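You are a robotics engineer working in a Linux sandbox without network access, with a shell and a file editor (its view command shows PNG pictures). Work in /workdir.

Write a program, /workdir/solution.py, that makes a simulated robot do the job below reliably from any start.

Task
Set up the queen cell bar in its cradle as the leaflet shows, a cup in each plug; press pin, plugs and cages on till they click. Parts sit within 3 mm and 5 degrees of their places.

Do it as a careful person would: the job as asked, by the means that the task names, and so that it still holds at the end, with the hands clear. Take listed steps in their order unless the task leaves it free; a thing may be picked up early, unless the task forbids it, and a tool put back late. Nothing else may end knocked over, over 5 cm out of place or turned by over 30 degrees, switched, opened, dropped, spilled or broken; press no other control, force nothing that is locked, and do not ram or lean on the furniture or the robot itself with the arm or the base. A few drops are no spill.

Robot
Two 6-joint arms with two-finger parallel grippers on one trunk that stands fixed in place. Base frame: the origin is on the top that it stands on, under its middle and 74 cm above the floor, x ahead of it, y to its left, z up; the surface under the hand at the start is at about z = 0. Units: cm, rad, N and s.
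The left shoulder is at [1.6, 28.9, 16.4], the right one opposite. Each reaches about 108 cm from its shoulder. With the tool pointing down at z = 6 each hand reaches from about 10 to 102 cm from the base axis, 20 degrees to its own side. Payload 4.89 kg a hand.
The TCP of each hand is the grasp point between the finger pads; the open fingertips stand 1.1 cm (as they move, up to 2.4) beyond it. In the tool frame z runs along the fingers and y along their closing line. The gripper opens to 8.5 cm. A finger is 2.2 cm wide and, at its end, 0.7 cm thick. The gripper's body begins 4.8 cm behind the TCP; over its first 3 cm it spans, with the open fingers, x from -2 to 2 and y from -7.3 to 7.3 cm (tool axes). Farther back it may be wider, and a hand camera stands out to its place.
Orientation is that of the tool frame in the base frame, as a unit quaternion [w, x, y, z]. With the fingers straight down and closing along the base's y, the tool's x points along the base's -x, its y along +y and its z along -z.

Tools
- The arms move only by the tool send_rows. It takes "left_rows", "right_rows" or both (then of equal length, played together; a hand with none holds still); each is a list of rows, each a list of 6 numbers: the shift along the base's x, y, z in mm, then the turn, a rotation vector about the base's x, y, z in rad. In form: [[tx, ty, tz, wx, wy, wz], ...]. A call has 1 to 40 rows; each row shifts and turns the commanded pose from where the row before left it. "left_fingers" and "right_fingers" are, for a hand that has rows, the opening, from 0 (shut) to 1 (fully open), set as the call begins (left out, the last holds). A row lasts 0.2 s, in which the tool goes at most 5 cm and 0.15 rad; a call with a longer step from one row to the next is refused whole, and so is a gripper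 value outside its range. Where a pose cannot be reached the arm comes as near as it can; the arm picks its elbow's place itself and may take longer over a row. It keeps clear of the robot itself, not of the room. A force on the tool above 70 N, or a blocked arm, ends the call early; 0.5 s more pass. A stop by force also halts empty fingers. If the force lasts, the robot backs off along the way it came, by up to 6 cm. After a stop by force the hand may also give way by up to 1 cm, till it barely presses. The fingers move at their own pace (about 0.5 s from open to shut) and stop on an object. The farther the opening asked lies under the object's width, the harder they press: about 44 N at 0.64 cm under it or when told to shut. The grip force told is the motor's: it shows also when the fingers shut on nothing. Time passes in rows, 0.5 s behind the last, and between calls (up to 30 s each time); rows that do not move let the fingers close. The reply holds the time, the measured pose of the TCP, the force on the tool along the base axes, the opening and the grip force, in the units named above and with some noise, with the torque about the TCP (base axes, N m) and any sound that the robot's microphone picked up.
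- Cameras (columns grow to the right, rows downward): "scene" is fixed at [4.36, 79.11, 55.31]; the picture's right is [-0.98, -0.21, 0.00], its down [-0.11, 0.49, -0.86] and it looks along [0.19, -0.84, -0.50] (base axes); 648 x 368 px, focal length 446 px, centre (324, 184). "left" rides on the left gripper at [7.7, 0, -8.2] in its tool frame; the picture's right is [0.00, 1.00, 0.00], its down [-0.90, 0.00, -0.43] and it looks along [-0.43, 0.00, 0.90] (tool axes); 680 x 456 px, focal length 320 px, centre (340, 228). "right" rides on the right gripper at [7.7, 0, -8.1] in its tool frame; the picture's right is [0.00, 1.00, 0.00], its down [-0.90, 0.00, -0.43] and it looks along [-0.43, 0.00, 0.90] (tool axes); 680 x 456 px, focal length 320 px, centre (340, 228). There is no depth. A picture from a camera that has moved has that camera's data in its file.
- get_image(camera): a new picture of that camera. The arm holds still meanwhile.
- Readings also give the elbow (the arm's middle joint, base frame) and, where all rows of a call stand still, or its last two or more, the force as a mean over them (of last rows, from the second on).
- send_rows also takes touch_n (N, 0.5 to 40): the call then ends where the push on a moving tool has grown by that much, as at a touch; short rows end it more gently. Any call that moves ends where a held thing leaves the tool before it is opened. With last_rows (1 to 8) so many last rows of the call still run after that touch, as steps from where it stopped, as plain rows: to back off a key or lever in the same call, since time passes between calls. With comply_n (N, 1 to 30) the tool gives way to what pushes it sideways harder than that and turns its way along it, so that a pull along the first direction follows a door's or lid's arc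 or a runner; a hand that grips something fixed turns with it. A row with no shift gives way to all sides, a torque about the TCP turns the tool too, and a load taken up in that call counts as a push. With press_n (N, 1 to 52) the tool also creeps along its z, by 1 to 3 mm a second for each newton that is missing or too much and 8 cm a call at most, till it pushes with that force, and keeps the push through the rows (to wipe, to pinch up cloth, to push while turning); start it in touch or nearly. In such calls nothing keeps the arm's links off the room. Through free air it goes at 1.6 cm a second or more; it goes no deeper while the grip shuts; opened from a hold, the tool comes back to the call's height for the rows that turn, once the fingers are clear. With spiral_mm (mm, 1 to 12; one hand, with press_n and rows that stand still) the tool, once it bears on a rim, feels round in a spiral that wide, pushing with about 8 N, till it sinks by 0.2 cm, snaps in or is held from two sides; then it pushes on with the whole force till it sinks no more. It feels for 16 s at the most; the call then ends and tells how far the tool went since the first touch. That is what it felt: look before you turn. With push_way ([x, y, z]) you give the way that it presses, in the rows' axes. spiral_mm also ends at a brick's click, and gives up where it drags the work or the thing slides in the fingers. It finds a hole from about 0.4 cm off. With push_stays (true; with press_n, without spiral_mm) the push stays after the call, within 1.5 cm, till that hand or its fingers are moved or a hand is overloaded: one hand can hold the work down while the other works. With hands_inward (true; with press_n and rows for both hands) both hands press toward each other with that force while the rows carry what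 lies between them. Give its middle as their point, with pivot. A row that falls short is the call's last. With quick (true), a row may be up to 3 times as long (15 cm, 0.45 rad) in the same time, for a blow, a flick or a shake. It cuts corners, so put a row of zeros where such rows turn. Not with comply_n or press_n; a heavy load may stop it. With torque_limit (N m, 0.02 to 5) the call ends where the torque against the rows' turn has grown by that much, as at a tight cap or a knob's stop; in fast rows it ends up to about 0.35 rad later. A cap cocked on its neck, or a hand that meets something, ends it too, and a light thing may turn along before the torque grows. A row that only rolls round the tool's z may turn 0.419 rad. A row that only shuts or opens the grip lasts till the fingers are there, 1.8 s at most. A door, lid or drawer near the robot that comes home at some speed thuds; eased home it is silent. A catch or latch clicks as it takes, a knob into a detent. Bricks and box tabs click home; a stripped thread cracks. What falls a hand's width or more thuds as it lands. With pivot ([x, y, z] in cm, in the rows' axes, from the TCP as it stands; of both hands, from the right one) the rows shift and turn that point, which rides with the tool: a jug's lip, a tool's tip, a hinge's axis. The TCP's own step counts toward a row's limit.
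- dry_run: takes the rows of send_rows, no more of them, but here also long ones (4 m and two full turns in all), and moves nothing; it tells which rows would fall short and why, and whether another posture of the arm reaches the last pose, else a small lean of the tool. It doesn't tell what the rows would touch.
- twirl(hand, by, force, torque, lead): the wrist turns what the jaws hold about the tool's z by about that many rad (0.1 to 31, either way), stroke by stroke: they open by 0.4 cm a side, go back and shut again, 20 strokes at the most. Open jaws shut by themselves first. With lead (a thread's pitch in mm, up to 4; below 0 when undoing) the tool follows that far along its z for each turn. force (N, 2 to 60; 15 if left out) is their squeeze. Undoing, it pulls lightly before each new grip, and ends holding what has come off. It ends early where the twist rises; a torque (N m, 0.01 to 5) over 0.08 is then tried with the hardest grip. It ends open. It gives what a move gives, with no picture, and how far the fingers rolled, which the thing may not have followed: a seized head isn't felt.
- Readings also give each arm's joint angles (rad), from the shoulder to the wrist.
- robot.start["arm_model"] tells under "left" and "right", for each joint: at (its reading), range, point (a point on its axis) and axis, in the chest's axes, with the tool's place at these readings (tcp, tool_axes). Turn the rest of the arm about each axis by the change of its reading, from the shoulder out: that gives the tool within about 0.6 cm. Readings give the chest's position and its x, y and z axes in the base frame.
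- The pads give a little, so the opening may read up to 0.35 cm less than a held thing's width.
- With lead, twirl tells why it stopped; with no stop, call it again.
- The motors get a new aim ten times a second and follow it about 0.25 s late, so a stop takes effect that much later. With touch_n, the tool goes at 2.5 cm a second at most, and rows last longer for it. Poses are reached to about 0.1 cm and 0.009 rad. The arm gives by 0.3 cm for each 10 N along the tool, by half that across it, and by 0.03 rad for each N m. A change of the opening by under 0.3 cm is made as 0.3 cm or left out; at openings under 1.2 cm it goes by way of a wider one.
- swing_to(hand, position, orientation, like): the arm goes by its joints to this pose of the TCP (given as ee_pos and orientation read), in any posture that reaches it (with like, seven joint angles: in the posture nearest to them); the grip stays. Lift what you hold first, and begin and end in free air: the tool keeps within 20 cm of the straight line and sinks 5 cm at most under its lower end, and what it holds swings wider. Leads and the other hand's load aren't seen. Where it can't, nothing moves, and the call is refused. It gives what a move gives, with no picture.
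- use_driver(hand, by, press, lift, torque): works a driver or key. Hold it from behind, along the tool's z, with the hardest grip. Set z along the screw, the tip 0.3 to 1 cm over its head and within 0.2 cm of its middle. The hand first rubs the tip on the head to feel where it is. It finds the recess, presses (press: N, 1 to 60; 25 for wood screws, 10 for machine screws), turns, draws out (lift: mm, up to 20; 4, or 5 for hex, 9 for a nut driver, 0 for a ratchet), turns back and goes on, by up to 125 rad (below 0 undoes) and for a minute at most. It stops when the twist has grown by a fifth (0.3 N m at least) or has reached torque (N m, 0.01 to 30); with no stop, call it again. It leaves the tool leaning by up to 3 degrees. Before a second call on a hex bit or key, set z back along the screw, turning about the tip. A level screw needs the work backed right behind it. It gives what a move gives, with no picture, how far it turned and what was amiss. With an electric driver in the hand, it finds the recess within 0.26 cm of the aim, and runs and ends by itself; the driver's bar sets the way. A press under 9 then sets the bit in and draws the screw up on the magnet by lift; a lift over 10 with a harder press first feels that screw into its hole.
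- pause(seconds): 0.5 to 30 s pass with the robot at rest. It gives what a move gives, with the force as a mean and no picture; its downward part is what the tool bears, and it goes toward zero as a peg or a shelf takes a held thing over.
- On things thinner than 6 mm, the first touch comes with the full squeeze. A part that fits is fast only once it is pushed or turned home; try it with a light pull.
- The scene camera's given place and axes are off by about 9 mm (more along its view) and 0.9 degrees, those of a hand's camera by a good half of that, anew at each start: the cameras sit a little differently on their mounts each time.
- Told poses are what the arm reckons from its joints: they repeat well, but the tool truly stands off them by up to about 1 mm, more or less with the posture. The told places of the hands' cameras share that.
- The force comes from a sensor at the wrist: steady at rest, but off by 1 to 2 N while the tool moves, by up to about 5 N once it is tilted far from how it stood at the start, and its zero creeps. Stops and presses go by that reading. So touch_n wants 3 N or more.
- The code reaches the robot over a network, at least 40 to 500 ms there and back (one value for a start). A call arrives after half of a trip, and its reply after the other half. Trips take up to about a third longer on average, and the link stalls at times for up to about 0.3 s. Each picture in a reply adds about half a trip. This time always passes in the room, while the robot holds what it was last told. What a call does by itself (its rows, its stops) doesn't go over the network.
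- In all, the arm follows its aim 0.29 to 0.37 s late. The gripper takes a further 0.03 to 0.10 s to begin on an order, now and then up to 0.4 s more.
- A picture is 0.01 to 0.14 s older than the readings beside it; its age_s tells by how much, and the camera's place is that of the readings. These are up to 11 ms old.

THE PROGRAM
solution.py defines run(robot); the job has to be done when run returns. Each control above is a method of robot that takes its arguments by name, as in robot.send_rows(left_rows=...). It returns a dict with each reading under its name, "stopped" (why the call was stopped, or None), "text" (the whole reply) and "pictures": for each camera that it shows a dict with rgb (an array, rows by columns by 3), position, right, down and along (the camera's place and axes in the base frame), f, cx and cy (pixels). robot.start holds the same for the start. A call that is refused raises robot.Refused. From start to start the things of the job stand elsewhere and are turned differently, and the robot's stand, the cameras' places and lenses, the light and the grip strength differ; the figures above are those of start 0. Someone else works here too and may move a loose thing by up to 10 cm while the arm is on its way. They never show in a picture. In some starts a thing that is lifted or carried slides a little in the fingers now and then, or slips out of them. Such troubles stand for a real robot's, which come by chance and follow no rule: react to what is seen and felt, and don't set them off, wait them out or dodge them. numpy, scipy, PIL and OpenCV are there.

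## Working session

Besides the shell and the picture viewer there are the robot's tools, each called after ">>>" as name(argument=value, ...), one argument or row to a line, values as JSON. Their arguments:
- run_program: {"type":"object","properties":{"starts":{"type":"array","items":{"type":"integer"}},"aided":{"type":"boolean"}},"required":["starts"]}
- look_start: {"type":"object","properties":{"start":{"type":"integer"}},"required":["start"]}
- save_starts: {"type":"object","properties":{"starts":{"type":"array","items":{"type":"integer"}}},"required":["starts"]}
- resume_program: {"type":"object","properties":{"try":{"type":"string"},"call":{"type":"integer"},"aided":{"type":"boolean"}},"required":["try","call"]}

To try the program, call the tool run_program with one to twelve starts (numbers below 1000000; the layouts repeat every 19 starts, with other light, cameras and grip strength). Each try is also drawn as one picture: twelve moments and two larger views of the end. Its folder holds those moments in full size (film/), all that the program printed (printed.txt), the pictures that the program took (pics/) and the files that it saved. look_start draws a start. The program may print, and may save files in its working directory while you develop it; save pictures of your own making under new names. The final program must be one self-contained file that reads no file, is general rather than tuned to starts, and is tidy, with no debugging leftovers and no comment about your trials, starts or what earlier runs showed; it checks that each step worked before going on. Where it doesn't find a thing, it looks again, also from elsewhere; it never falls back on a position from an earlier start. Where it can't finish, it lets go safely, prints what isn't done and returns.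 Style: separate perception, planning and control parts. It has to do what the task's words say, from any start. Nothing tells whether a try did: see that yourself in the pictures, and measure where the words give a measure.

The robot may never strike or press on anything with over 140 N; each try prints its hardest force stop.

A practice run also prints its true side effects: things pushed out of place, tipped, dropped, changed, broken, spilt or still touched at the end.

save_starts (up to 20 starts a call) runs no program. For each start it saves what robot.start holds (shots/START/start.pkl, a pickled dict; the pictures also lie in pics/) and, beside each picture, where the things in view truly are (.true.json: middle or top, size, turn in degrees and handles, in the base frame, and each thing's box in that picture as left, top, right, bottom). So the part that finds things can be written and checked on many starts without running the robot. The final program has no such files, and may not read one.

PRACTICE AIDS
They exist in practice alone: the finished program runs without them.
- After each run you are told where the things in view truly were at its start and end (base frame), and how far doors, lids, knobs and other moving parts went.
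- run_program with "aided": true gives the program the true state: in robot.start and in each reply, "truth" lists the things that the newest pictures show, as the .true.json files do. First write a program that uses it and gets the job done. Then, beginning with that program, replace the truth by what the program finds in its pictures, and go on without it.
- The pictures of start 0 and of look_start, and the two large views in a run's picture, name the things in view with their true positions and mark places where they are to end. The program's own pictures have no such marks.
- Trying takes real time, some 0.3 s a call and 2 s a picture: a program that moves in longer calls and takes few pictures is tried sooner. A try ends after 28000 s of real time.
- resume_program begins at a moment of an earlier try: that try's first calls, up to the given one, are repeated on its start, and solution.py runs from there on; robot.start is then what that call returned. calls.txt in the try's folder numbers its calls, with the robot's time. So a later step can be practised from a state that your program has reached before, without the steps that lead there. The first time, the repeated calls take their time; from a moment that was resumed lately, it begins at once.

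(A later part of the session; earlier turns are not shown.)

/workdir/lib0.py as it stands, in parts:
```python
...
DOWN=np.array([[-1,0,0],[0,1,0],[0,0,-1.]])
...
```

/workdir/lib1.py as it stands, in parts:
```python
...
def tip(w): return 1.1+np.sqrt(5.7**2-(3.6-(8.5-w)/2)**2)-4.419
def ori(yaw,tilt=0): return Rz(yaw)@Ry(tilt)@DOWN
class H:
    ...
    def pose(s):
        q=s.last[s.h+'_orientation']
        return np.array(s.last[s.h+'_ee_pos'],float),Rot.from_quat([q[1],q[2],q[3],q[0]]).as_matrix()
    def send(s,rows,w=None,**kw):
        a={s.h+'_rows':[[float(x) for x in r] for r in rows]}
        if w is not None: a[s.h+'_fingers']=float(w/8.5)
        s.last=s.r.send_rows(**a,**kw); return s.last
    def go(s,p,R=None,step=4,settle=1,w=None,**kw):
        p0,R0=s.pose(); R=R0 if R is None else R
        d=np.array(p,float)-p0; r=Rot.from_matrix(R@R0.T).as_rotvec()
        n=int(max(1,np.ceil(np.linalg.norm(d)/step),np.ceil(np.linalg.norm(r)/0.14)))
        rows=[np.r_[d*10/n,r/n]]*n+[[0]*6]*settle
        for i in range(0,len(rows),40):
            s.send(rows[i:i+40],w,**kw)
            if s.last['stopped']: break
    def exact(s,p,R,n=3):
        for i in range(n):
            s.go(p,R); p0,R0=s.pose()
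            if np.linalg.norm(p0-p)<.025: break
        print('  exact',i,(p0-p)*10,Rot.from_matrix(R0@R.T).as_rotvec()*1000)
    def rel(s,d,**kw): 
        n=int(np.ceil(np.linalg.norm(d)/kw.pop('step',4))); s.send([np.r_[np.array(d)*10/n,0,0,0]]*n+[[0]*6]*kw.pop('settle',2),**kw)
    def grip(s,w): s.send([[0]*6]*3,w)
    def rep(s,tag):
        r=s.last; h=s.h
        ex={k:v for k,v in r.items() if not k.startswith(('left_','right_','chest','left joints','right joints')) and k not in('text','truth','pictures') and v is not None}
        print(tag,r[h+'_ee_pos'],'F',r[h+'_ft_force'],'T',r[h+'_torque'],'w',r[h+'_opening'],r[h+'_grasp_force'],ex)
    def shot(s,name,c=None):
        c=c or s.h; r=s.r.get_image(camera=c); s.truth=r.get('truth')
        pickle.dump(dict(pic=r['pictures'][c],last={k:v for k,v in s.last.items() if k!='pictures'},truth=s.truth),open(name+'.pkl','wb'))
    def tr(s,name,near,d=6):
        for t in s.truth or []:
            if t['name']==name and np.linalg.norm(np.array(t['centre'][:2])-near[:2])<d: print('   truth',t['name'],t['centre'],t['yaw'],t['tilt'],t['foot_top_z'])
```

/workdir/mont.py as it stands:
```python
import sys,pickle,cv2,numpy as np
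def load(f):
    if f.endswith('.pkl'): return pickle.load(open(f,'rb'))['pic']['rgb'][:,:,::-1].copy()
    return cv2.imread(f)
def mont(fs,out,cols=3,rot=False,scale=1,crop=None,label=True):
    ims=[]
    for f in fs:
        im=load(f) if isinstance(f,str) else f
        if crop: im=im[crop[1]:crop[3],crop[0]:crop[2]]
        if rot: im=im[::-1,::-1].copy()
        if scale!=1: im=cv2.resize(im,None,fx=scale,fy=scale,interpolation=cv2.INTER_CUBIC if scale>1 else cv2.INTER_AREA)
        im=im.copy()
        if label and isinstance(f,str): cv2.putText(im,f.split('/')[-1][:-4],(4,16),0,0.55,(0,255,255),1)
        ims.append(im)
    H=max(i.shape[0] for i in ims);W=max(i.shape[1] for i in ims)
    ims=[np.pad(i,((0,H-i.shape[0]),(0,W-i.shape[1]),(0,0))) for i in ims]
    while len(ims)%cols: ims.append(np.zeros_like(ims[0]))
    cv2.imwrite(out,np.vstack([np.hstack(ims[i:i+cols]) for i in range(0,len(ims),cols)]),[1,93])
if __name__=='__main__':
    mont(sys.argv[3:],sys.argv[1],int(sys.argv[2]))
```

>>> run_program(
  starts=[0],
)

```text
start 0: the program ran to its end; ended at 89 s after 69 calls; force stops 0; side effects: none; picture: runs/008_start0/film.png
truly, at the start (base frame, cm): cell bar middle [21.9, -23.5, 0.9], turned 77.0 degrees; cell cup middle [48.3, 0.6, 0.9], turned -151.0 degrees; cell cup middle [47.1, 9.3, 0.9], turned 25.0 degrees; cell cup middle [20.2, 26.3, 0.9], turned -109.0 degrees; cell cup middle [29.5, 31.5, 0.9], turned 136.0 degrees; cup plug middle [17.1, 4.7, 1.1], turned 133.0 degrees; queen cage middle [51.1, -25.8, 1.5], turned -92.0 degrees; cup plug middle [29.3, 35.8, 1.1], turned -63.0 degrees; queen cage middle [32.6, -23.8, 1.5], turned -165.0 degrees; cup plug middle [15.9, 31.4, 1.1], turned 176.0 degrees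; queen cage middle [58.0, -29.9, 1.5], turned -69.0 degrees; cup plug middle [43.4, 16.0, 1.1], turned -178.0 degrees; queen cage middle [27.4, -46.1, 1.5], turned -34.0 degrees; year pin middle [41.7, -35.8, 0.8], turned -63.0 degrees; leaflet middle [65.7, -0.8, 13.3], turned -85.0 degrees
truly, at the end (base frame, cm): cell bar middle [21.9, -23.5, 0.9], turned 77.0 degrees; cell cup middle [48.3, 0.6, 0.9], turned -151.0 degrees; cell cup middle [47.1, 9.3, 0.9], turned 25.0 degrees; cell cup middle [20.2, 26.3, 0.9], turned -109.0 degrees; cell cup middle [29.5, 31.5, 0.9], turned 136.0 degrees; cup plug middle [17.1, 4.7, 1.1], turned 133.0 degrees; queen cage middle [51.1, -25.8, 1.5], turned -92.0 degrees; cup plug middle [29.3, 35.8, 1.1], turned -63.0 degrees; queen cage middle [32.6, -23.8, 1.5], turned -165.0 degrees; cup plug middle [15.9, 31.4, 1.1], turned 176.0 degrees; queen cage middle [58.0, -29.9, 1.5], turned -69.0 degrees; cup plug middle [43.4, 16.0, 1.1], turned -178.0 degrees; queen cage middle [27.4, -46.1, 1.5], turned -34.0 degrees; leaflet middle [65.7, -0.8, 13.3], turned -85.0 degrees; top bar middle [44.6, 60.5, 0.9], turned -90.0 degrees; top bar middle [49.9, 60.5, 0.9], turned -90.0 degrees
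.567, -0.988]
rz [-0.3  0.3  0.2] [-0.04  5.   -6.03] [0.592, 0.101, 0.0, 2.079, 2.176, 1.567, -0.988]
ry [-0.3  0.3  0.2] [-0.04  2.91 -6.05] [0.592, 0.101, 0.0, 2.079, 2.176, 1.567, -0.988]
ry [-0.3  0.3  0.2] [-0.05  0.91 -6.05] [0.592, 0.101, 0.0, 2.079, 2.176, 1.567, -0.988]
ry [-0.3  0.3  0.2] [-0.05 -1.   -6.03] [0.592, 0.101, 0.0, 2.079, 2.176, 1.567, -0.988]
ry [-0.3  0.3  0.2] [-0.06 -3.04 -6.05] [0.592, 0.101, 0.0, 2.079, 2.176, 1.567, -0.988]
ry [-0.3  0.2  0.1] [-1.51  2.12  0.38] [0.59, 0.103, 0.0, 2.075, 2.168, 1.566, -0.995]
ry [-0.3  0.3  0.2] [-1.47  0.12  0.38] [0.59, 0.103, 0.0, 2.075, 2.168, 1.566, -0.995]
updown2 [-0.3  0.2  0.2] [-1.54  0.19  0.34] [0.59, 0.103, 0.0, 2.075, 2.168, 1.566, -0.995]
updown4 [-0.3  0.3 -0. ] [-1.51  0.19  0.34] [0.59, 0.103, 0.0, 2.075, 2.168, 1.566, -0.995]
updown8 [-0.2  0.4 -0.1] [-1.52  0.19  0.29] [0.59, 0.105, 0.0, 2.075, 2.169, 1.566, -0.995]
upwaitdown2 [-0.2  0.4 -0.2] [-1.54  0.17  0.38] [0.59, 0.105, 0.0, 2.075, 2.169, 1.566, -0.995]
upwaitdown4 [-0.2  0.3 -0.1] [-1.51  0.14  0.34] [0.59, 0.103, 0.0, 2.075, 2.169, 1.566, -0.995]
upwaitdown8 [-0.3  0.3  0.4] [-1.51  0.14  0.29] [0.59, 0.103, 0.0, 2.073, 2.168, 1.566, -0.995]
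rot0.02 [-0.3  0.3  0.4] [-1.43  0.22 -1.44] [0.59, 0.103, 0.0, 2.073, 2.168, 1.566, -0.993]
rot0.04 [-0.3  0.3  0.4] [-1.31  0.21  0.4 ] [0.59, 0.103, 0.0, 2.073, 2.168, 1.566, -0.995]
down0.5 [-0.2  0.4 -0.1] [-1.22 -0.11  0.69] [0.59, 0.106, 0.0, 2.077, 2.173, 1.566, -0.995]
down1 [ 0.1  0.4 -0.1] [-0.99 -0.06  0.97] [0.59, 0.112, 0.0, 2.08, 2.182, 1.566, -0.995]
down2 [-0.3  0.3 -0.5] [-1.02  0.31  0.89] [0.59, 0.12, 0.0, 2.089, 2.199, 1.566, -0.995]
down3 [-0.2  0.5  0.3] [-1.22  0.    0.67] [0.59, 0.134, 0.0, 2.1, 2.225, 1.566, -0.995]
go [ 0.1 -0.1 -0. ] [ 1.39  1.79 -4.08] [-0.099, -0.063, 0.0, 2.592, 2.344, 0.476, -1.777]
updown2 [-0.   0.  -0.4] [ 1.19  1.89 -4.08] [-0.098, -0.061, 0.0, 2.59, 2.346, 0.478, -1.777]
updown4 [-0.   0.2 -0.6] [ 1.44  1.39 -3.92] [-0.098, -0.059, 0.0, 2.592, 2.347, 0.476, -1.777]
updown8 [ 0.1  0.2 -0.4] [ 1.44  1.29 -3.92] [-0.098, -0.061, 0.0, 2.59, 2.346, 0.476, -1.777]
down0.5 [0.1 0.2 0.1] [ 1.34  1.59 -3.92] [-0.098, -0.058, 0.0, 2.592, 2.351, 0.478, -1.777]
down1 [ 0.2  0.2 -0.1] [ 1.19  1.74 -4.08] [-0.098, -0.045, 0.0, 2.595, 2.367, 0.478, -1.777]
down2 [ 0.1  0.1 -0.5] [ 1.39  1.59 -3.77] [-0.098, -0.021, 0.0, 2.602, 2.398, 0.478, -1.777]
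down3 [0.2 0.2 0.2] [ 1.29  1.59 -3.77] [-0.098, 0.012, 0.0, 2.611, 2.44, 0.478, -1.777]
```

View /workdir/v/a.jpg

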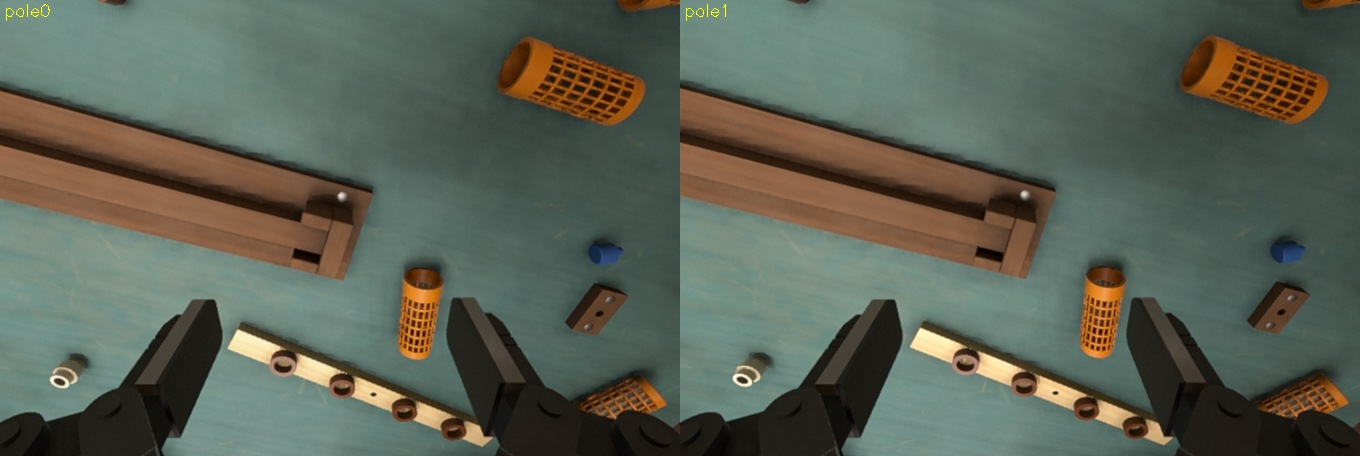

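```bash
cd /workdir; cat > solution.py <<'EOF'
import sys
sys.path.insert(0,'/workdir')
from lib1 import *
C=np.array([37.47,.05,0]); U=np.array([-.0012,1,0])
def seat(a,tag,name,at,force,depth=1.0,down=None):
    kw={} if down is None else dict(push_way=[0,0,-1])
    a.rel([0,0,-depth],step=.15,touch_n=4); a.rep(tag+' touch'); a.shot(tag+'_t'); a.tr(name,at,2.5)
    a.send([[0]*6]*3,press_n=force,spiral_mm=3,**kw); a.rep(tag+' spiral'); a.shot(tag+'_s'); a.tr(name,at,2.5)
def run(robot):
    a=H(robot,'right'); l=H(robot,'left')
    l.go([45,40,30],DOWN); a.last=l.last
    a.go([35,-20,20],DOWN)
    y=np.radians(76.9); R=ori(y); g=np.array([21.9,-23.45,0])+6.5*np.array([np.cos(y),np.sin(y),0])
    a.go(g+[0,0,7],R,w=4); a.go(g+[0,0,tip(2.5)+.2],R,step=1); a.rep('down')
    a.grip(1.8); a.rep('grip'); a.rel([0,0,6],step=2); a.rep('lift'); a.shot('bar1'); a.tr('cell bar',[22,-23])
    R=ori(np.radians(90.07)); a.go(C+6.5*U+[0,0,9],R,step=2); a.exact(C+6.5*U+[0,0,3.8+tip(2.5)+.2],R,2); a.shot('bar2'); a.tr('cell bar',C)
    seat(a,'bar','cell bar',C,12,1.8)
    a.grip(4); a.rel([0,0,8]); a.shot('bar6'); a.tr('cell bar',C)
    # pin
    y=2.034; ax=np.array([np.cos(y),np.sin(y),0]); c=np.array([41.69,-35.75,.8]); al=np.radians(25)
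    R=ori(y+np.pi,-al); zt=R[:,2]; xt=R[:,0]; print('xt',xt,'ax',ax)
    A=c+ax*1.85; A[2]=.12; p=A-xt*1.1-zt*tip(1.6)
    a.go([40,-20,16],ori(0)); a.go(p+[0,0,8],ori(y-np.pi,-al),w=3); a.shot('pin0'); a.go(p,R,step=1); a.rep('down'); a.grip(.9); a.rep('grip')
    pp,RR=a.pose(); tipl=RR.T@(c-ax*1.0-pp); axl=RR.T@ax; print('pin tip in tool',tipl,axl)
    a.rel([0,0,6],step=2); a.shot('pin1'); a.tr('year pin',c)
    a.go([38,-20,14],ori(0,-al)); R=ori(np.radians(20),-np.radians(65)); tipl[1]=0
    a.go(C+[0,0,8]-R@tipl,R); a.exact(C+[0,0,3.9]-R@tipl,R,2); a.shot('pin2'); a.tr('year pin',C)
    seat(a,'pin','year pin',C,25,1.2,1)
    a.grip(2.4); a.rel(-R[:,2]*2+[0,0,1]); a.rel([0,0,6]); a.shot('pin3'); a.tr('year pin',C)
    a.go(C+[0,0,14],DOWN); a.shot('pin4'); a.tr('year pin',C)
EOF
```

```text
(no output)
```

>>> run_program(
  starts=[0],
  aided=true,
)

```text
start 0: the program ran to its end; ended at 81 s after 40 calls; force stops 0; side effects: pressed on teal bench with the arm or base; picture: runs/009_start0/film.png
truly, at the start (base frame, cm): cell bar middle [21.9, -23.5, 0.9], turned 77.0 degrees; cell cup middle [48.3, 0.6, 0.9], turned -151.0 degrees; cell cup middle [47.1, 9.3, 0.9], turned 25.0 degrees; cell cup middle [20.2, 26.3, 0.9], turned -109.0 degrees; cell cup middle [29.5, 31.5, 0.9], turned 136.0 degrees; cup plug middle [17.1, 4.7, 1.1], turned 133.0 degrees; queen cage middle [51.1, -25.8, 1.5], turned -92.0 degrees; cup plug middle [29.3, 35.8, 1.1], turned -63.0 degrees; queen cage middle [32.6, -23.8, 1.5], turned -165.0 degrees; cup plug middle [15.9, 31.4, 1.1], turned 176.0 degrees; queen cage middle [58.0, -29.9, 1.5], turned -69.0 degrees; cup plug middle [43.4, 16.0, 1.1], turned -178.0 degrees; queen cage middle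 [27.4, -46.1, 1.5], turned -34.0 degrees; year pin middle [41.7, -35.8, 0.8], turned -63.0 degrees; leaflet middle [65.7, -0.8, 13.3], turned -85.0 degrees
truly, at the end (base frame, cm): cell bar middle [37.5, 0.0, 3.5], turned 90.0 degrees; cell cup middle [48.3, 0.6, 0.9], turned -151.0 degrees; cell cup middle [47.1, 9.3, 0.9], turned 25.0 degrees; cell cup middle [20.2, 26.3, 0.9], turned -109.0 degrees; cell cup middle [29.5, 31.5, 0.9], turned 136.0 degrees; queen cage middle [51.1, -25.8, 1.5], turned -92.0 degrees; cup plug middle [29.3, 35.8, 1.1], turned -63.0 degrees; queen cage middle [32.6, -23.8, 1.5], turned -165.0 degrees; cup plug middle [15.9, 31.4, 1.1], turned 176.0 degrees; queen cage middle [58.0, -29.9, 1.5], turned -69.0 degrees; cup plug middle [43.4, 16.0, 1.1], turned -178.0 degrees; queen cage middle [27.4, -46.1, 1.5], turned -34.0 degrees; year pin middle [37.7, 0.4, 4.4], turned 118.0 degrees; leaflet middle [65.7, -0.8, 13.3], turned -85.0 degrees; top bar middle [49.9, 60.5, 0.9], turned -90.0 degrees
ell bar [37.5, 0.0, 4.7] 90.0 0 [3.8, 5.7]
bar touch [37.45, 6.56, 5.15] F [-0.7, -0.3, 1.2] T [0.0, -0.07, -0.01] w 2.48 42.9 {'stopped': "stopped in row 11 (right hand): the force on the tool changed by as much as was asked; the commanded pose now lies on the row's line, as far along as the tool got", 'time_s': 27.2, 'stopped in row 11 (right hand)': "the force on the tool changed by as much as was asked; the commanded pose now lies on the row's line, as far along as the tool got"}
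   truth cell bar [37.5, 0.0, 3.5] 90.0 0 [2.6, 4.4]
bar spiral [37.52, 6.47, 5.14] F [-0.5, 0.8, 1.1] T [0.01, -0.04, 0.03] w 2.48 43.0 {'stopped': 'stopped in row 3 (right hand): it sank and bears again, or is held from two sides; the commanded pose is now the measured one', 'time_s': 33.5, 'the right tool went since the first touch': [0.05, -0.1, -0.01], 'stopped in row 3 (right hand)': 'it sank and bears again, or is held from two sides; the commanded pose is now the measured one'}
   truth cell bar [37.5, 0.0, 3.5] 90.0 0 [2.6, 4.4]
   truth cell bar [37.5, 0.0, 3.5] 90.0 0 [2.6, 4.4]
xt [-0.4   0.81 -0.42] ax [-0.45  0.89  0.  ]
down [40.8, -34.14, 2.79] F [0.5, 0.9, 0.1] T [-0.13, 0.1, -0.05] w 2.96 0.1 {'time_s': 49.2}
grip [40.79, -34.13, 2.8] F [0.0, 0.7, 0.7] T [-0.07, 0.06, -0.03] w 1.57 39.2 {'time_s': 51.1}
pin tip in tool [-1.73  0.08  3.02] [ 0.9   0.   -0.43]
   truth year pin [41.7, -35.8, 6.8] 25.0 90 [6.0, 7.6]
  exact 1 [ 0.12 -1.23 32.58] [12.16 -9.   -6.36]
   truth year pin [36.8, -0.3, 6.6] -163.0 131 [5.3, 7.9]
pin touch [34.21, -1.3, 5.74] F [-0.6, -1.2, 1.4] T [-0.02, 0.2, 0.12] w 1.57 38.5 {'time_s': 68.0, 'the right forearm leant on something, up to 18 N': '', 'hardest press of base, trunk or arm so far': '166 N', 'stops so far': 2}
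   truth year pin [36.8, -0.3, 5.5] -163.0 131 [4.2, 6.8]
pin spiral [34.21, -1.29, 5.84] F [-0.4, -1.1, 0.9] T [0.0, 0.14, 0.12] w 1.57 38.6 {'stopped': 'stopped in row 3 (right hand): the arm was blocked (forearm on something outside); the commanded pose is now the measured one', 'time_s': 70.2, 'the right forearm leant on something, up to 76 N': '', 'hardest press of base, trunk or arm so far': '166 N', 'stops so far': 3, 'stopped in row 3 (right hand)': 'the arm was blocked (forearm on something outside); the commanded pose is now the measured one'}
   truth year pin [36.8, -0.3, 5.6] -162.0 131 [4.3, 6.9]
   truth year pin [37.7, 0.4, 4.4] 118.0 90 [3.3, 5.5]
   truth year pin [37.7, 0.4, 4.4] 118.0 90 [3.3, 5.5]
```

```bash
cd /workdir; cut -c1-420 runs/009_start0/printed.txt;  python3 -c "
from mont import *
d='runs/009_start0/'
mont([d+f'{n}.pkl' for n in ['bar2','bar6','pin0','pin1','pin2','pin4']],'v/a.jpg',3,scale=.9)"
```

```text
down [23.36, -17.11, 2.55] F [-0.3, -0.9, 0.7] T [0.13, -0.06, 0.01] w 4.0 0.1 {'time_s': 11.4}
grip [23.36, -17.11, 2.55] F [0.2, -0.4, 0.1] T [0.15, 0.01, 0.02] w 2.48 42.9 {'time_s': 13.3}
lift [23.34, -17.14, 8.56] F [-0.2, 0.1, -0.8] T [0.02, -0.04, -0.01] w 2.48 42.6 {'time_s': 15.4}
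   truth cell bar [21.9, -23.5, 6.9] 77.0 0 [6.0, 7.8]
  exact 1 [0.48 0.   0.31] [1.41 4.24 1.61]
   truth cell bar [37.5, 0.0, 4.7] 90.0 0 [3.8, 5.7]
bar touch [37.45, 6.56, 5.15] F [-0.7, -0.3, 1.2] T [0.0, -0.07, -0.01] w 2.48 42.9 {'stopped': "stopped in row 11 (right hand): the force on the tool changed by as much as was asked; the commanded pose now lies on the row's line, as far along as the tool got", 'time_s': 27.2, 'stopped in row 11 (right hand)': "the force on the tool changed by as much as was asked; the commanded pose now lies on the row's line, as fa
   truth cell bar [37.5, 0.0, 3.5] 90.0 0 [2.6, 4.4]
bar spiral [37.52, 6.47, 5.14] F [-0.5, 0.8, 1.1] T [0.01, -0.04, 0.03] w 2.48 43.0 {'stopped': 'stopped in row 3 (right hand): it sank and bears again, or is held from two sides; the commanded pose is now the measured one', 'time_s': 33.5, 'the right tool went since the first touch': [0.05, -0.1, -0.01], 'stopped in row 3 (right hand)': 'it sank and bears again, or is held from two sides; the commanded pose is now t
   truth cell bar [37.5, 0.0, 3.5] 90.0 0 [2.6, 4.4]
   truth cell bar [37.5, 0.0, 3.5] 90.0 0 [2.6, 4.4]
xt [-0.4   0.81 -0.42] ax [-0.45  0.89  0.  ]
down [40.8, -34.14, 2.79] F [0.5, 0.9, 0.1] T [-0.13, 0.1, -0.05] w 2.96 0.1 {'time_s': 49.2}
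grip [40.79, -34.13, 2.8] F [0.0, 0.7, 0.7] T [-0.07, 0.06, -0.03] w 1.57 39.2 {'time_s': 51.1}
pin tip in tool [-1.73  0.08  3.02] [ 0.9   0.   -0.43]
   truth year pin [41.7, -35.8, 6.8] 25.0 90 [6.0, 7.6]
  exact 1 [ 0.12 -1.23 32.58] [12.16 -9.   -6.36]
   truth year pin [36.8, -0.3, 6.6] -163.0 131 [5.3, 7.9]
pin touch [34.21, -1.3, 5.74] F [-0.6, -1.2, 1.4] T [-0.02, 0.2, 0.12] w 1.57 38.5 {'time_s': 68.0, 'the right forearm leant on something, up to 18 N': '', 'hardest press of base, trunk or arm so far': '166 N', 'stops so far': 2}
   truth year pin [36.8, -0.3, 5.5] -163.0 131 [4.2, 6.8]
pin spiral [34.21, -1.29, 5.84] F [-0.4, -1.1, 0.9] T [0.0, 0.14, 0.12] w 1.57 38.6 {'stopped': 'stopped in row 3 (right hand): the arm was blocked (forearm on something outside); the commanded pose is now the measured one', 'time_s': 70.2, 'the right forearm leant on something, up to 76 N': '', 'hardest press of base, trunk or arm so far': '166 N', 'stops so far': 3, 'stopped in row 3 (right hand)': 'the arm was blo
   truth year pin [36.8, -0.3, 5.6] -162.0 131 [4.3, 6.9]
   truth year pin [37.7, 0.4, 4.4] 118.0 90 [3.3, 5.5]
   truth year pin [37.7, 0.4, 4.4] 118.0 90 [3.3, 5.5]
```

View /workdir/v/a.jpg

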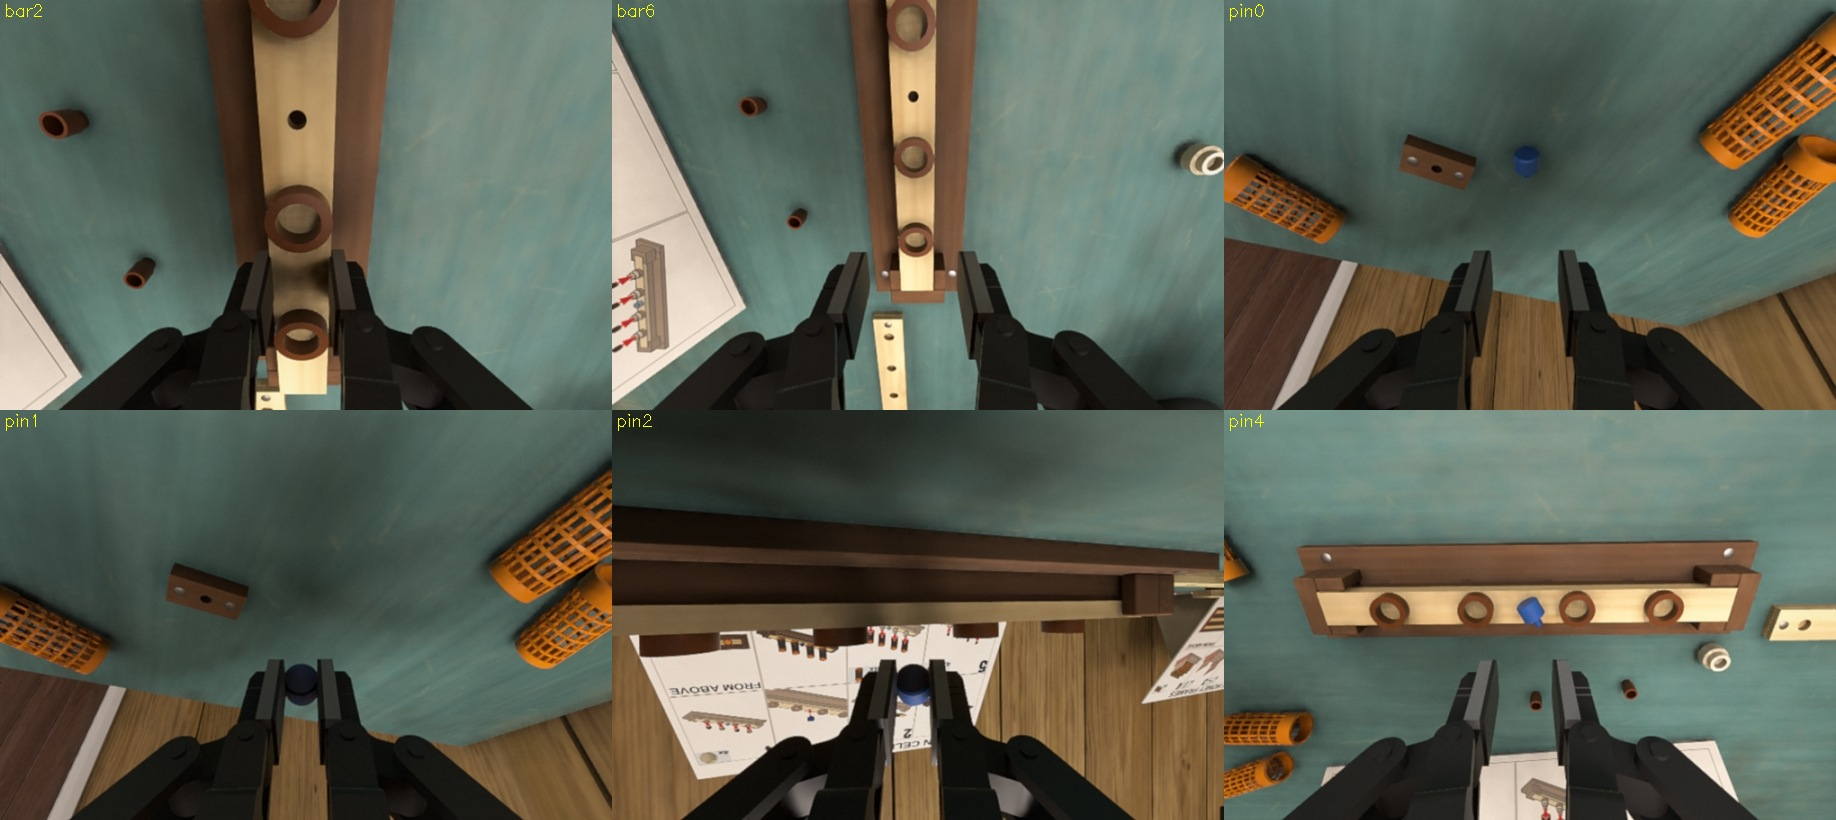

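```bash
cd /workdir; python3 -c "
import pickle
for n in ['pin2','pin_t','pin_s']:
    p=pickle.load(open(f'runs/009_start0/{n}.pkl','rb')); l=p['last']; print(n,l['right_ee_pos'],l['right_orientation'],l['right_joint angles'],l['right_elbow'],p['pic']['position'],l['text'][-420:].split('chest')[-1] if 0 else '', l['stopped'])
print(l['text'])
"; ls runs/009_start0/film; cat runs/009_start0/calls.txt | tail -22 | tr '\n' ';'
```

```text
pin2 [34.22, -1.26, 6.87] [0.534, -0.141, 0.828, 0.096] [0.944, 0.763, 0.0, 2.452, 4.287, 2.108, 0.283] [22.61, -17.8, 47.08] [24.25 -4.78  3.21]  stopped in row 2 (right hand): the arm was blocked (forearm on something outside); the commanded pose is now the measured one
pin_t [34.21, -1.3, 5.74] [0.534, -0.141, 0.828, 0.097] [0.944, 0.805, 0.0, 2.443, 4.321, 2.108, 0.283] [23.39, -16.8, 45.88] [24.21 -4.77  2.07]  None
pin_s [34.21, -1.29, 5.84] [0.536, -0.141, 0.827, 0.098] [0.944, 0.805, 0.0, 2.443, 4.325, 2.108, 0.283] [23.39, -16.8, 45.88] [24.23 -4.77  2.14]  stopped in row 3 (right hand): the arm was blocked (forearm on something outside); the commanded pose is now the measured one
time_s: 70.2
left_ee_pos: [44.99, 40.05, 29.96]
left_orientation: [0.0, -0.002, 1.0, 0.0]
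left_ft_force: [0.2, -0.8, 0.2]
left_mean force: [0.13, -0.87, 0.28]
left_torque: [0.09, 0.04, 0.01]
left_opening: 8.51
left_grasp_force: 0.0
left_joint angles: [-0.3, -0.297, 0.0, 1.941, 1.644, 1.571, -0.297]
left_elbow: [-5.7, 37.69, 57.02]
right_ee_pos: [34.21, -1.29, 5.84]
right_orientation: [0.536, -0.141, 0.827, 0.098]
right_ft_force: [-0.4, -1.1, 0.9]
right_mean force: [-0.42, -1.16, 1.38]
right_torque: [0.0, 0.14, 0.12]
right_opening: 1.57
right_grasp_force: 38.6
right_joint angles: [0.944, 0.805, 0.0, 2.443, 4.325, 2.108, 0.283]
right_elbow: [23.39, -16.8, 45.88]
right joints allow a turn about the tool's z of: [2.793, -3.316]
the right forearm leant on something, up to 76 N
chest position: [0.01, -0.01, 16.41]
chest axes: [[1.0, 0.0, 0.0001], [0.0, 1.0, -0.0001], [-0.0001, 0.0001, 1.0]]
hardest press of base, trunk or arm so far: 166 N
stops so far: 3
stopped in row 3 (right hand): the arm was blocked (forearm on something outside); the commanded pose is now the measured one
00_0s.png
01_6s.png
02_11s.png
03_20s.png
04_27s.png
05_34s.png
06_49s.png
07_57s.png
08_64s.png
09_70s.png
10_76s.png
11_81s.png
19 42.5 s send_rows;20 45.6 s send_rows;21 46.1 s get_image;22 49.2 s send_rows;23 51.1 s send_rows;24 53.2 s send_rows;25 53.7 s get_image;26 56.8 s send_rows;27 59.3 s send_rows;28 61.7 s send_rows;29 64.2 s send_rows;30 64.7 s get_image;31 68.0 s send_rows;32 68.5 s get_image;33 70.2 s send_rows;34 70.7 s get_image;35 72.8 s send_rows;36 74.5 s send_rows;37 76.4 s send_rows;38 76.9 s get_image;39 80.2 s send_rows;40 80.7 s get_image;
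```

View /workdir/runs/009_start0/film.png

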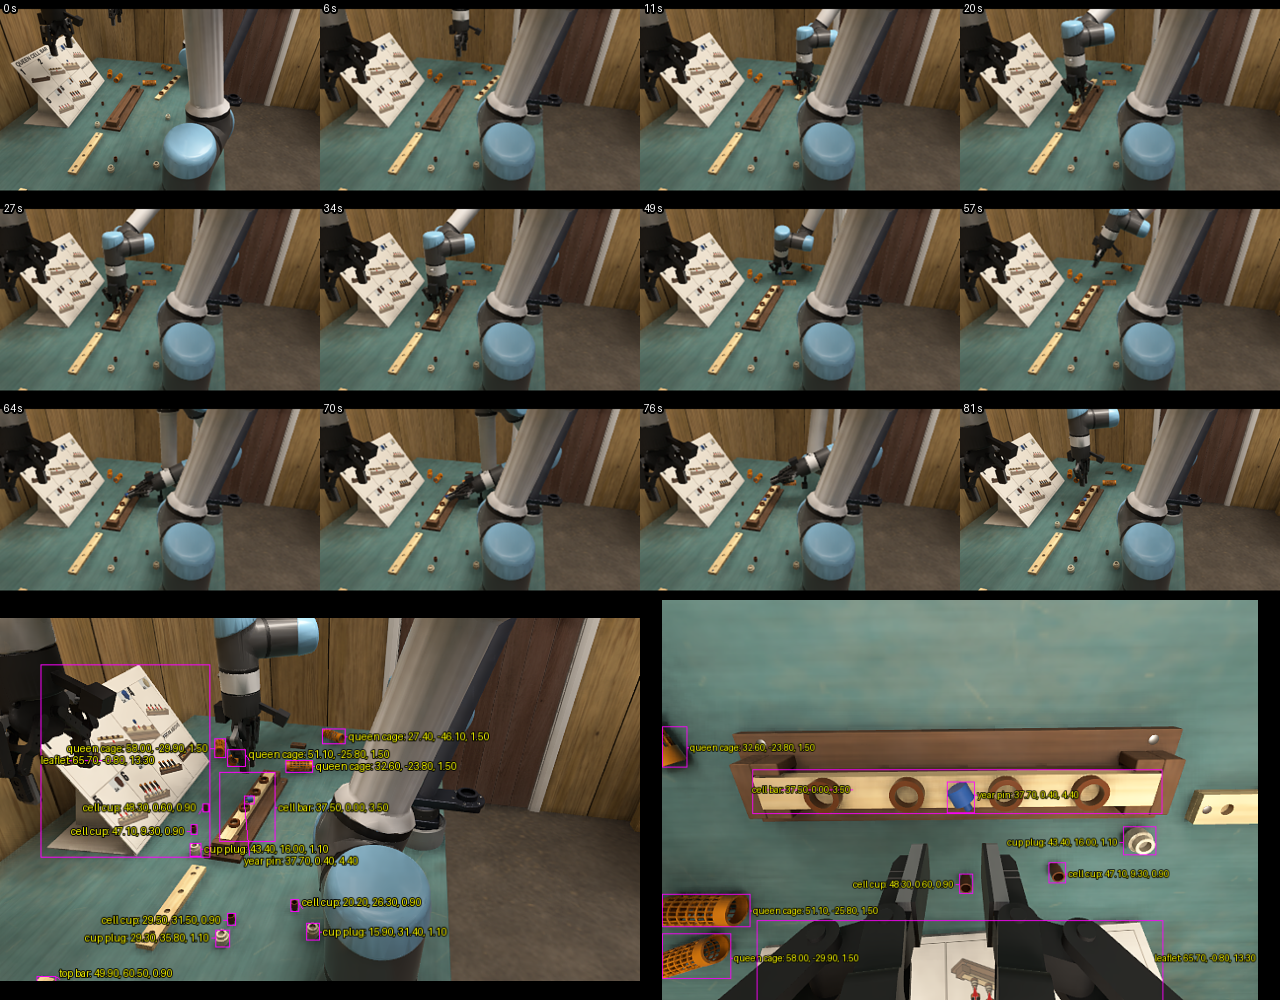

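```bash
mkdir -p /workdir/src; cd /workdir/src; cat > a_head.py <<'EOF'
"""Sets up the queen cell bar: bar into the cradle, then pin, plugs, cups and cages.

Lengths are in cm, angles in rad, forces in N.  The file has five parts:
shapes (what the things and the hand look like), perception (pictures to
poses), planning (grasps and paths that touch nothing), control (the arms)
and the job itself.
"""
import itertools
from dataclasses import dataclass, field

import cv2
import numpy as np
from scipy.optimize import least_squares
from scipy.spatial import cKDTree
from scipy.spatial.transform import Rotation

# =============================================================================
# Shapes
# =============================================================================

UP = np.array([0.0, 0.0, 1.0])
TOOL_DOWN = np.diag([-1.0, 1.0, -1.0])


def turn(vector):
    return Rotation.from_rotvec(vector).as_matrix()


def unit(vector):
    return vector / (np.linalg.norm(vector, axis=-1, keepdims=True) + 1e-12)


def wrap(angle):
    return (angle + np.pi) % (2 * np.pi) - np.pi


def heading(yaw):
    return np.array([np.cos(yaw), np.sin(yaw), 0.0])


def tool_axes(yaw, tilt=0.0, roll=0.0):
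    """Tool orientation; a positive tilt raises the camera's side of the hand."""
    return Rotation.from_euler("ZYX", [yaw, tilt, roll]).as_matrix() @ TOOL_DOWN


def tool_angles(axes):
    return Rotation.from_matrix(axes @ TOOL_DOWN).as_euler("ZYX")


@dataclass(eq=False)
class Pose:
    p: np.ndarray
    R: np.ndarray

    def __matmul__(self, other):
        return Pose(self.p + self.R @ other.p, self.R @ other.R)

    def inverse(self):
        return Pose(-self.R.T @ self.p, self.R.T)

    def apply(self, points):
        return points @ self.R.T + self.p

    def shifted(self, shift):
        return Pose(self.p + shift, self.R)

    @property
    def axis(self):
        return self.R[:, 2]

    @property
    def yaw(self):
        return np.arctan2(self.R[1, 0], self.R[0, 0])


def level_pose(x, y, z, yaw=0.0):
    return Pose(np.array([x, y, z], float), turn(UP * yaw))


def axis_pose(foot, axis):
    """Pose of a round part from the middle of its foot and its axis."""
    z = unit(np.asarray(axis, float))
    y = unit(np.cross(UP, z)) if abs(z[2]) < 0.999 else unit(np.cross(z, [1.0, 0.0, 0.0]))
    return Pose(np.asarray(foot, float), np.column_stack([np.cross(y, z), y, z]))


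def circle(radius, z, count, x=0.0):
    """Points and tangents of a level circle."""
    a = (np.arange(count) + 0.5) * 2 * np.pi / count
    c, s = np.cos(a), np.sin(a)
    return np.column_stack([x + radius * c, radius * s, np.full(count, z)]), np.column_stack([-s, c, 0 * c])


def segment(a, b, count):
    """Points and tangents of a straight edge, without its ends."""
    a, b = np.array(a, float), np.array(b, float)
    t = 0.05 + 0.9 * (np.arange(count)[:, None] + 0.5) / count
    return a + t * (b - a), np.tile(unit(b - a), (count, 1))


def joined(edges):
    return np.vstack([e[0] for e in edges]), np.vstack([e[1] for e in edges])


def box_corners(box):
    return np.array(list(itertools.product(*zip(*box))), float)


def box_edges(box, counts):
    corners = box_corners(box)
    return [segment(a, b, counts[int(np.argmax(a != b))])
            for a, b in itertools.combinations(corners, 2) if np.sum(a != b) == 1]


def box_cloud(box, pitch=0.4):
    """Points on the top and the sides of a box."""
    lo, hi = np.array(box, float)
    grid = np.meshgrid(*[np.linspace(a, b, int((b - a) / pitch) + 2) for a, b in zip(lo, hi)])
    points = np.column_stack([g.ravel() for g in grid])
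    return points[(points == hi).any(1) | (points[:, :2] == lo[:2]).any(1)]


def behind_boxes(points, eye, boxes):
    rays = eye - points
    rays[np.abs(rays) < 1e-9] = 1e-9
    hidden = np.zeros(len(points), bool)
    for lo, hi in boxes:
        a, b = (np.add(lo, 0.02) - points) / rays, (np.subtract(hi, 0.02) - points) / rays
        enter, leave = np.minimum(a, b).max(1), np.maximum(a, b).min(1)
        hidden |= (enter < leave) & (leave > 0)
    return hidden


def fingertip(opening):
    """How far the fingertips stand beyond the TCP; the fingers swing on parallel links."""
    return np.sqrt(5.7 ** 2 - (0.5 * opening - 0.65) ** 2) - 3.32


PAD_HALF_WIDTH = 1.1
FULL_OPENING = 8.5
CAMERA_MOUNT = Pose(np.array([7.7, 0.0, -8.1]), Rotation.from_euler("zyx", [np.pi / 2, -0.445, 0]).as_matrix())


def hand_spheres(opening):
    """Rows of x, y, z, radius in the tool frame: (the two pads, the rest of the hand)."""
    tip, gap = fingertip(opening), opening / 2
    pads, rest = [], []
    for side in (1, -1):
        pads += [(x, side * (gap + y), tip, 0.0) for x in (-1.1, 0, 1.1) for y in (0, 0.72)]
        pads += [(x, side * (gap + 0.36), tip - z, 0.37) for x in (-0.75, 0, 0.75) for z in (0.37, 1, 1.7, 2.5, 3.3)]
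        pads += [(x, side * (gap + y), tip - z, 0.55) for x in (-0.3, 0.3) for y, z in ((0.7, 1.5), (0.9, 2.4), (1, 3.3))]
        joint, knuckle = np.array([gap + 1.5, tip - 4.8]), np.array([5.8, -7.4])
        for y, z in np.linspace(joint, knuckle, 4):
            rest += [(x, side * y, z, 1.5) for x in (-0.5, 0.5)]
        rest += [(0, side * 2.6, -6.9, 2.2), (0, side * 4.2, -9.2, 2.2)]
    rest += [(0, 0, -6.9, 2.2), (0, 0, -10.6, 4.0), (0, 0, -13.0, 4.2)]
    rest += [(8.4, 0, -9.6, 2.3), (5.3, 0, -11.3, 1.6), (-4.0, 0, -9.4, 1.9), (-4.0, 0, -11.6, 1.9)]
    return np.array(pads), np.array(rest)
EOF
cat > c_kin.py <<'EOF'


# =============================================================================
# Planning
# =============================================================================

class Kinematics:
    """Closed-form model of one arm, elbow up.  The left arm mirrors the right one."""

    UPPER, FORE, OFFSET, WRIST, TOOL = 42.5, 39.22, 13.4, 10.0, 24.2

    def __init__(self, model, chest):
        base = np.add(model["point"][0], chest)
        self.base = base
        self.mirror = np.array([1.0, -np.sign(base[1]), 1.0])
        limits = np.delete(np.array(model["range"]), 2, axis=0)
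        self.low, self.high = limits[:, 0] + 0.06, limits[:, 1] - 0.06
        self.low[2] = 0.3

    def solve(self, p, R):
        """Joint angles for rows of poses, whether they exist, and the arm's spheres by link."""
        base = self.base * self.mirror
        x, z = R[:, :, 0] * self.mirror, R[:, :, 2] * self.mirror
        centre = p * self.mirror - self.TOOL * z
        d = centre - base
        radius = np.hypot(d[:, 0], d[:, 1])
        q1 = np.arctan2(d[:, 1], d[:, 0]) - np.arcsin(np.minimum(self.OFFSET / radius, 1))
        out = np.column_stack([np.cos(q1), np.sin(q1), 0 * q1])
        side = np.cross(UP, out)
        link = unit(np.cross(z, side))
        wrist = centre - self.WRIST * link - self.OFFSET * side
        ahead, height = ((wrist - base) * out).sum(1), wrist[:, 2] - base[2]
        bend = (ahead ** 2 + height ** 2 - self.UPPER ** 2 - self.FORE ** 2) / (2 * self.UPPER * self.FORE)
        q3 = np.arccos(np.clip(bend, -1, 1))
        q2 = np.arctan2(ahead, height) - np.arctan2(self.FORE * np.sin(q3), self.UPPER + self.FORE * np.cos(q3))
        q4 = q2 + q3 + np.arctan2(link[:, 2], (link * out).sum(1))
        q5 = np.arccos(np.clip((z * side).sum(1), -1, 1))
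        q6 = np.arctan2((np.cross(x, link) * z).sum(1), -(link * x).sum(1))
        q = np.column_stack([q1, q2, q3, q4, q5, q6])
        exists = (radius > self.OFFSET + 2) & (np.abs(bend) < 1) & (np.sin(q5) > 0.25)
        exists &= ((q > self.low) & (q < self.high)).all(1)
        elbow = base + self.UPPER * (np.sin(q2)[:, None] * out + np.cos(q2)[:, None] * UP)
        root = base + 0 * out

        def capsule(a, b, size, count):
            points = np.linspace(a, b, count, axis=1) * self.mirror
            return np.concatenate([points, np.full(points.shape[:2] + (1,), size)], axis=2)

        links = {
            "column": capsule(root - 14 * UP, root, 7.6, 3),
            "shoulder": capsule(root + 4 * side, root + 15.5 * side, 6.4, 4),
            "upper": capsule(root + 13.8 * side, elbow + 13.8 * side, 5.3, 11),
            "elbow": capsule(elbow + 15.5 * side, elbow + 0.7 * side, 6.4, 4),
            "fore": capsule(elbow + 0.7 * side, wrist + 0.7 * side, 4.6, 12),
            "wrist": np.concatenate([capsule(wrist - side, wrist + 13.4 * side, 4.6, 5),
                                     capsule(centre - 7 * link, centre + link, 4.4, 3),
                                     capsule(centre - 2.5 * z, centre + 8 * z, 4.4, 4)], axis=1),
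            "cuff": capsule(wrist + 0.7 * side, wrist + 0.7 * side, 7.2, 1),
        }
        return q, exists, links

    def pose_at(self, q1, q2, q3):
        """The tool's pose, pointing down, at these angles of the first three joints."""
        out = heading(q1)
        ahead = self.UPPER * np.sin(q2) + self.FORE * np.sin(q2 + q3) + self.WRIST
        height = self.UPPER * np.cos(q2) + self.FORE * np.cos(q2 + q3) - self.TOOL
        p = self.base + (ahead * out + self.OFFSET * np.cross(UP, out) + height * UP) * self.mirror
        return Pose(p, tool_axes(q1 * self.mirror[1]))


def gap_between(a, b):
    """Least distance, for each pose, between spheres a (poses, n, 4) and b (poses or 1, m, 4)."""
    d = np.linalg.norm(a[:, :, None, :3] - b[:, None, :, :3], axis=3)
    return (d - a[:, :, None, 3] - b[:, None, :, 3]).min((1, 2))


def carried(spheres, p, R):
    """Spheres of the tool frame in the base frame, for rows of poses."""
    centres = np.einsum("nij,mj->nmi", R, spheres[:, :3]) + p[:, None]
    return np.concatenate([centres, np.broadcast_to(spheres[:, 3:], centres.shape[:2] + (1,))], axis=2)
EOF
cd /workdir; cat src/a_head.py src/c_kin.py > core0.py; cat > solution.py <<'EOF'
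import sys
sys.path.insert(0,'/workdir')
from core0 import *
from lib1 import H
import pickle
def run(robot):
    a=H(robot,'right'); l=H(robot,'left'); rng=np.random.default_rng(0)
    K={h:Kinematics(robot.start['arm_model'][h],robot.start['chest position']) for h in ('left','right')}
    out=[]
    def hand(w): return np.vstack(hand_spheres(w))
    def feats(P,w,other):
        p=np.array([x.p for x in P]); R=np.array([x.R for x in P]); q,ok,L=K['right'].solve(p,R); Hs=carried(hand(w),p,R)
        f={}
        for n in ('column','shoulder','upper','fore'): f['h_'+n]=gap_between(Hs,L[n]).min()
        for n in ('column','shoulder','upper'): f['w_'+n]=gap_between(L['wrist'],L[n]).min()
        f['other']=gap_between(np.concatenate([Hs]+[L[n] for n in L if n!='cuff'],1),other).min()
        return ok.all() and np.abs(np.diff(q[:,5])).max()<1,f,q
    def path(A,B):
        n=int(max(np.linalg.norm(B.p-A.p)/2,np.abs(wrap(tool_angles(B.R)-tool_angles(A.R))).max()/.1))+2
        e0=tool_angles(A.R); e=wrap(tool_angles(B.R)-e0)
        return [Pose(A.p+t*(B.p-A.p),tool_axes(*(e0+t*e))) for t in np.linspace(0,1,n)]
    def rows(P): return [[*map(float,(b.p-a_.p)*10),*map(float,Rotation.from_matrix(b.R@a_.R.T).as_rotvec())] for a_,b in zip(P,P[1:])]
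    l.go([42,50,34],tool_axes(0)); a.last=l.last
    a.go([40,-20,20],tool_axes(0),w=3.5); a.go([24,-3,20],tool_axes(0,1.0)); a.shot('pole0'); a.go([35,-12,28],tool_axes(.3,1.35)); a.shot('pole1'); a.go([40,-20,20],tool_axes(0))
    def sample(n,region,start,key):
        lp=Pose(*l.pose()); q,ok,L=K['left'].solve(lp.p[None],lp.R[None]); print('left',q,l.last['left_joint angles'])
        other=np.concatenate([carried(hand(8.5),lp.p[None],lp.R[None])]+[L[n] for n in L if n!='cuff'],1)
        a.go(start,tool_axes(0)); A=Pose(*a.pose()); k=0
        while k<n:
            x,y=rng.uniform(*region); B=Pose(np.array([x,y,2.7]),tool_axes(rng.uniform(-2.8,2.8),rng.uniform(-.8,.8)*rng.integers(2),rng.uniform(-.5,.5)*rng.integers(2)))
            P=path(A,B.shifted(UP*8))+path(B.shifted(UP*8),B)[1:]
            ok,f,q=feats(P,3.5,other); m=min(f.values())
            if not ok or not -3<m<5 or len(P)>41 or (key and f['other']>m): continue
            t=robot.dry_run(right_rows=rows(P))['text']; out.append((B.p,tool_angles(B.R),f,t,key)); k+=1
    sample(130,([8,-62],[34,-8]),[40,-25,14],0)
    a.go([40,-35,25],tool_axes(0))
    l.last=a.last; 
    for q in [(0,-.2,1.6),(.5,-.3,1.3),(1.0,-.3,1.1)]:
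        B=K['left'].pose_at(*q); l.go(B.p,B.R); print(q,B.p,l.last['left_joint angles'],l.last['stopped'])
    l.shot('sc','scene'); a.last=l.last
    sample(70,([8,15],[30,50]),[35,5,14],1)
    pickle.dump(out,open('dry.pkl','wb'))
EOF
```

```text
(no output)
```

>>> run_program(
  starts=[0],
)

```text
start 0: the program ran to its end; ended at 151 s after 214 calls; force stops 0; side effects: none; picture: runs/010_start0/film.png
truly, at the start (base frame, cm): cell bar middle [21.9, -23.5, 0.9], turned 77.0 degrees; cell cup middle [48.3, 0.6, 0.9], turned -151.0 degrees; cell cup middle [47.1, 9.3, 0.9], turned 25.0 degrees; cell cup middle [20.2, 26.3, 0.9], turned -109.0 degrees; cell cup middle [29.5, 31.5, 0.9], turned 136.0 degrees; cup plug middle [17.1, 4.7, 1.1], turned 133.0 degrees; queen cage middle [51.1, -25.8, 1.5], turned -92.0 degrees; cup plug middle [29.3, 35.8, 1.1], turned -63.0 degrees; queen cage middle [32.6, -23.8, 1.5], turned -165.0 degrees; cup plug middle [15.9, 31.4, 1.1], turned 176.0 degrees; queen cage middle [58.0, -29.9, 1.5], turned -69.0 degrees; cup plug middle [43.4, 16.0, 1.1], turned -178.0 degrees; queen cage middle [27.4, -46.1, 1.5], turned -34.0 degrees; year pin middle [41.7, -35.8, 0.8], turned -63.0 degrees; leaflet middle [65.7, -0.8, 13.3], turned -85.0 degrees
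truly, at the end (base frame, cm): cell bar middle [21.9, -23.5, 0.9], turned 77.0 degrees; cell cup middle [48.3, 0.6, 0.9], turned -151.0 degrees; cell cup middle [47.1, 9.3, 0.9], turned 25.0 degrees; cell cup middle [20.2, 26.3, 0.9], turned -109.0 degrees; cell cup middle [29.5, 31.5, 0.9], turned 136.0 degrees; cup plug middle [17.1, 4.7, 1.1], turned 133.0 degrees; queen cage middle [51.1, -25.8, 1.5], turned -92.0 degrees; cup plug middle [29.3, 35.8, 1.1], turned -63.0 degrees; queen cage middle [32.6, -23.8, 1.5], turned -165.0 degrees; cup plug middle [15.9, 31.4, 1.1], turned 176.0 degrees; queen cage middle [58.0, -29.9, 1.5], turned -69.0 degrees; cup plug middle [43.4, 16.0, 1.1], turned -178.0 degrees; queen cage middle [27.4, -46.1, 1.5], turned -34.0 degrees; year pin middle [41.7, -35.8, 0.8], turned -63.0 degrees; leaflet middle [65.7, -0.8, 13.3], turned -85.0 degrees
left [[-0.59 -0.36  1.88  1.52  1.57 -0.59]] [-0.592, -0.358, 0.0, 1.876, 1.518, 1.569, -0.588]
(0, -0.2, 1.6) [46.22 28.59 40.53] [0.003, -0.199, 0.0, 1.599, 1.4, 1.571, -0.002] None
(0.5, -0.3, 1.3) [26.3  15.64 54.  ] [0.497, -0.3, 0.0, 1.299, 1.0, 1.573, 0.0] None
(1.0, -0.3, 1.1) [ 8.55 13.23 60.14] [0.998, -0.302, 0.0, 1.1, 0.799, 1.571, 0.003] None
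left [[ 1.   -0.3   1.1   0.8   1.57  0.  ]] [0.998, -0.302, 0.0, 1.1, 0.799, 1.571, 0.003]
```

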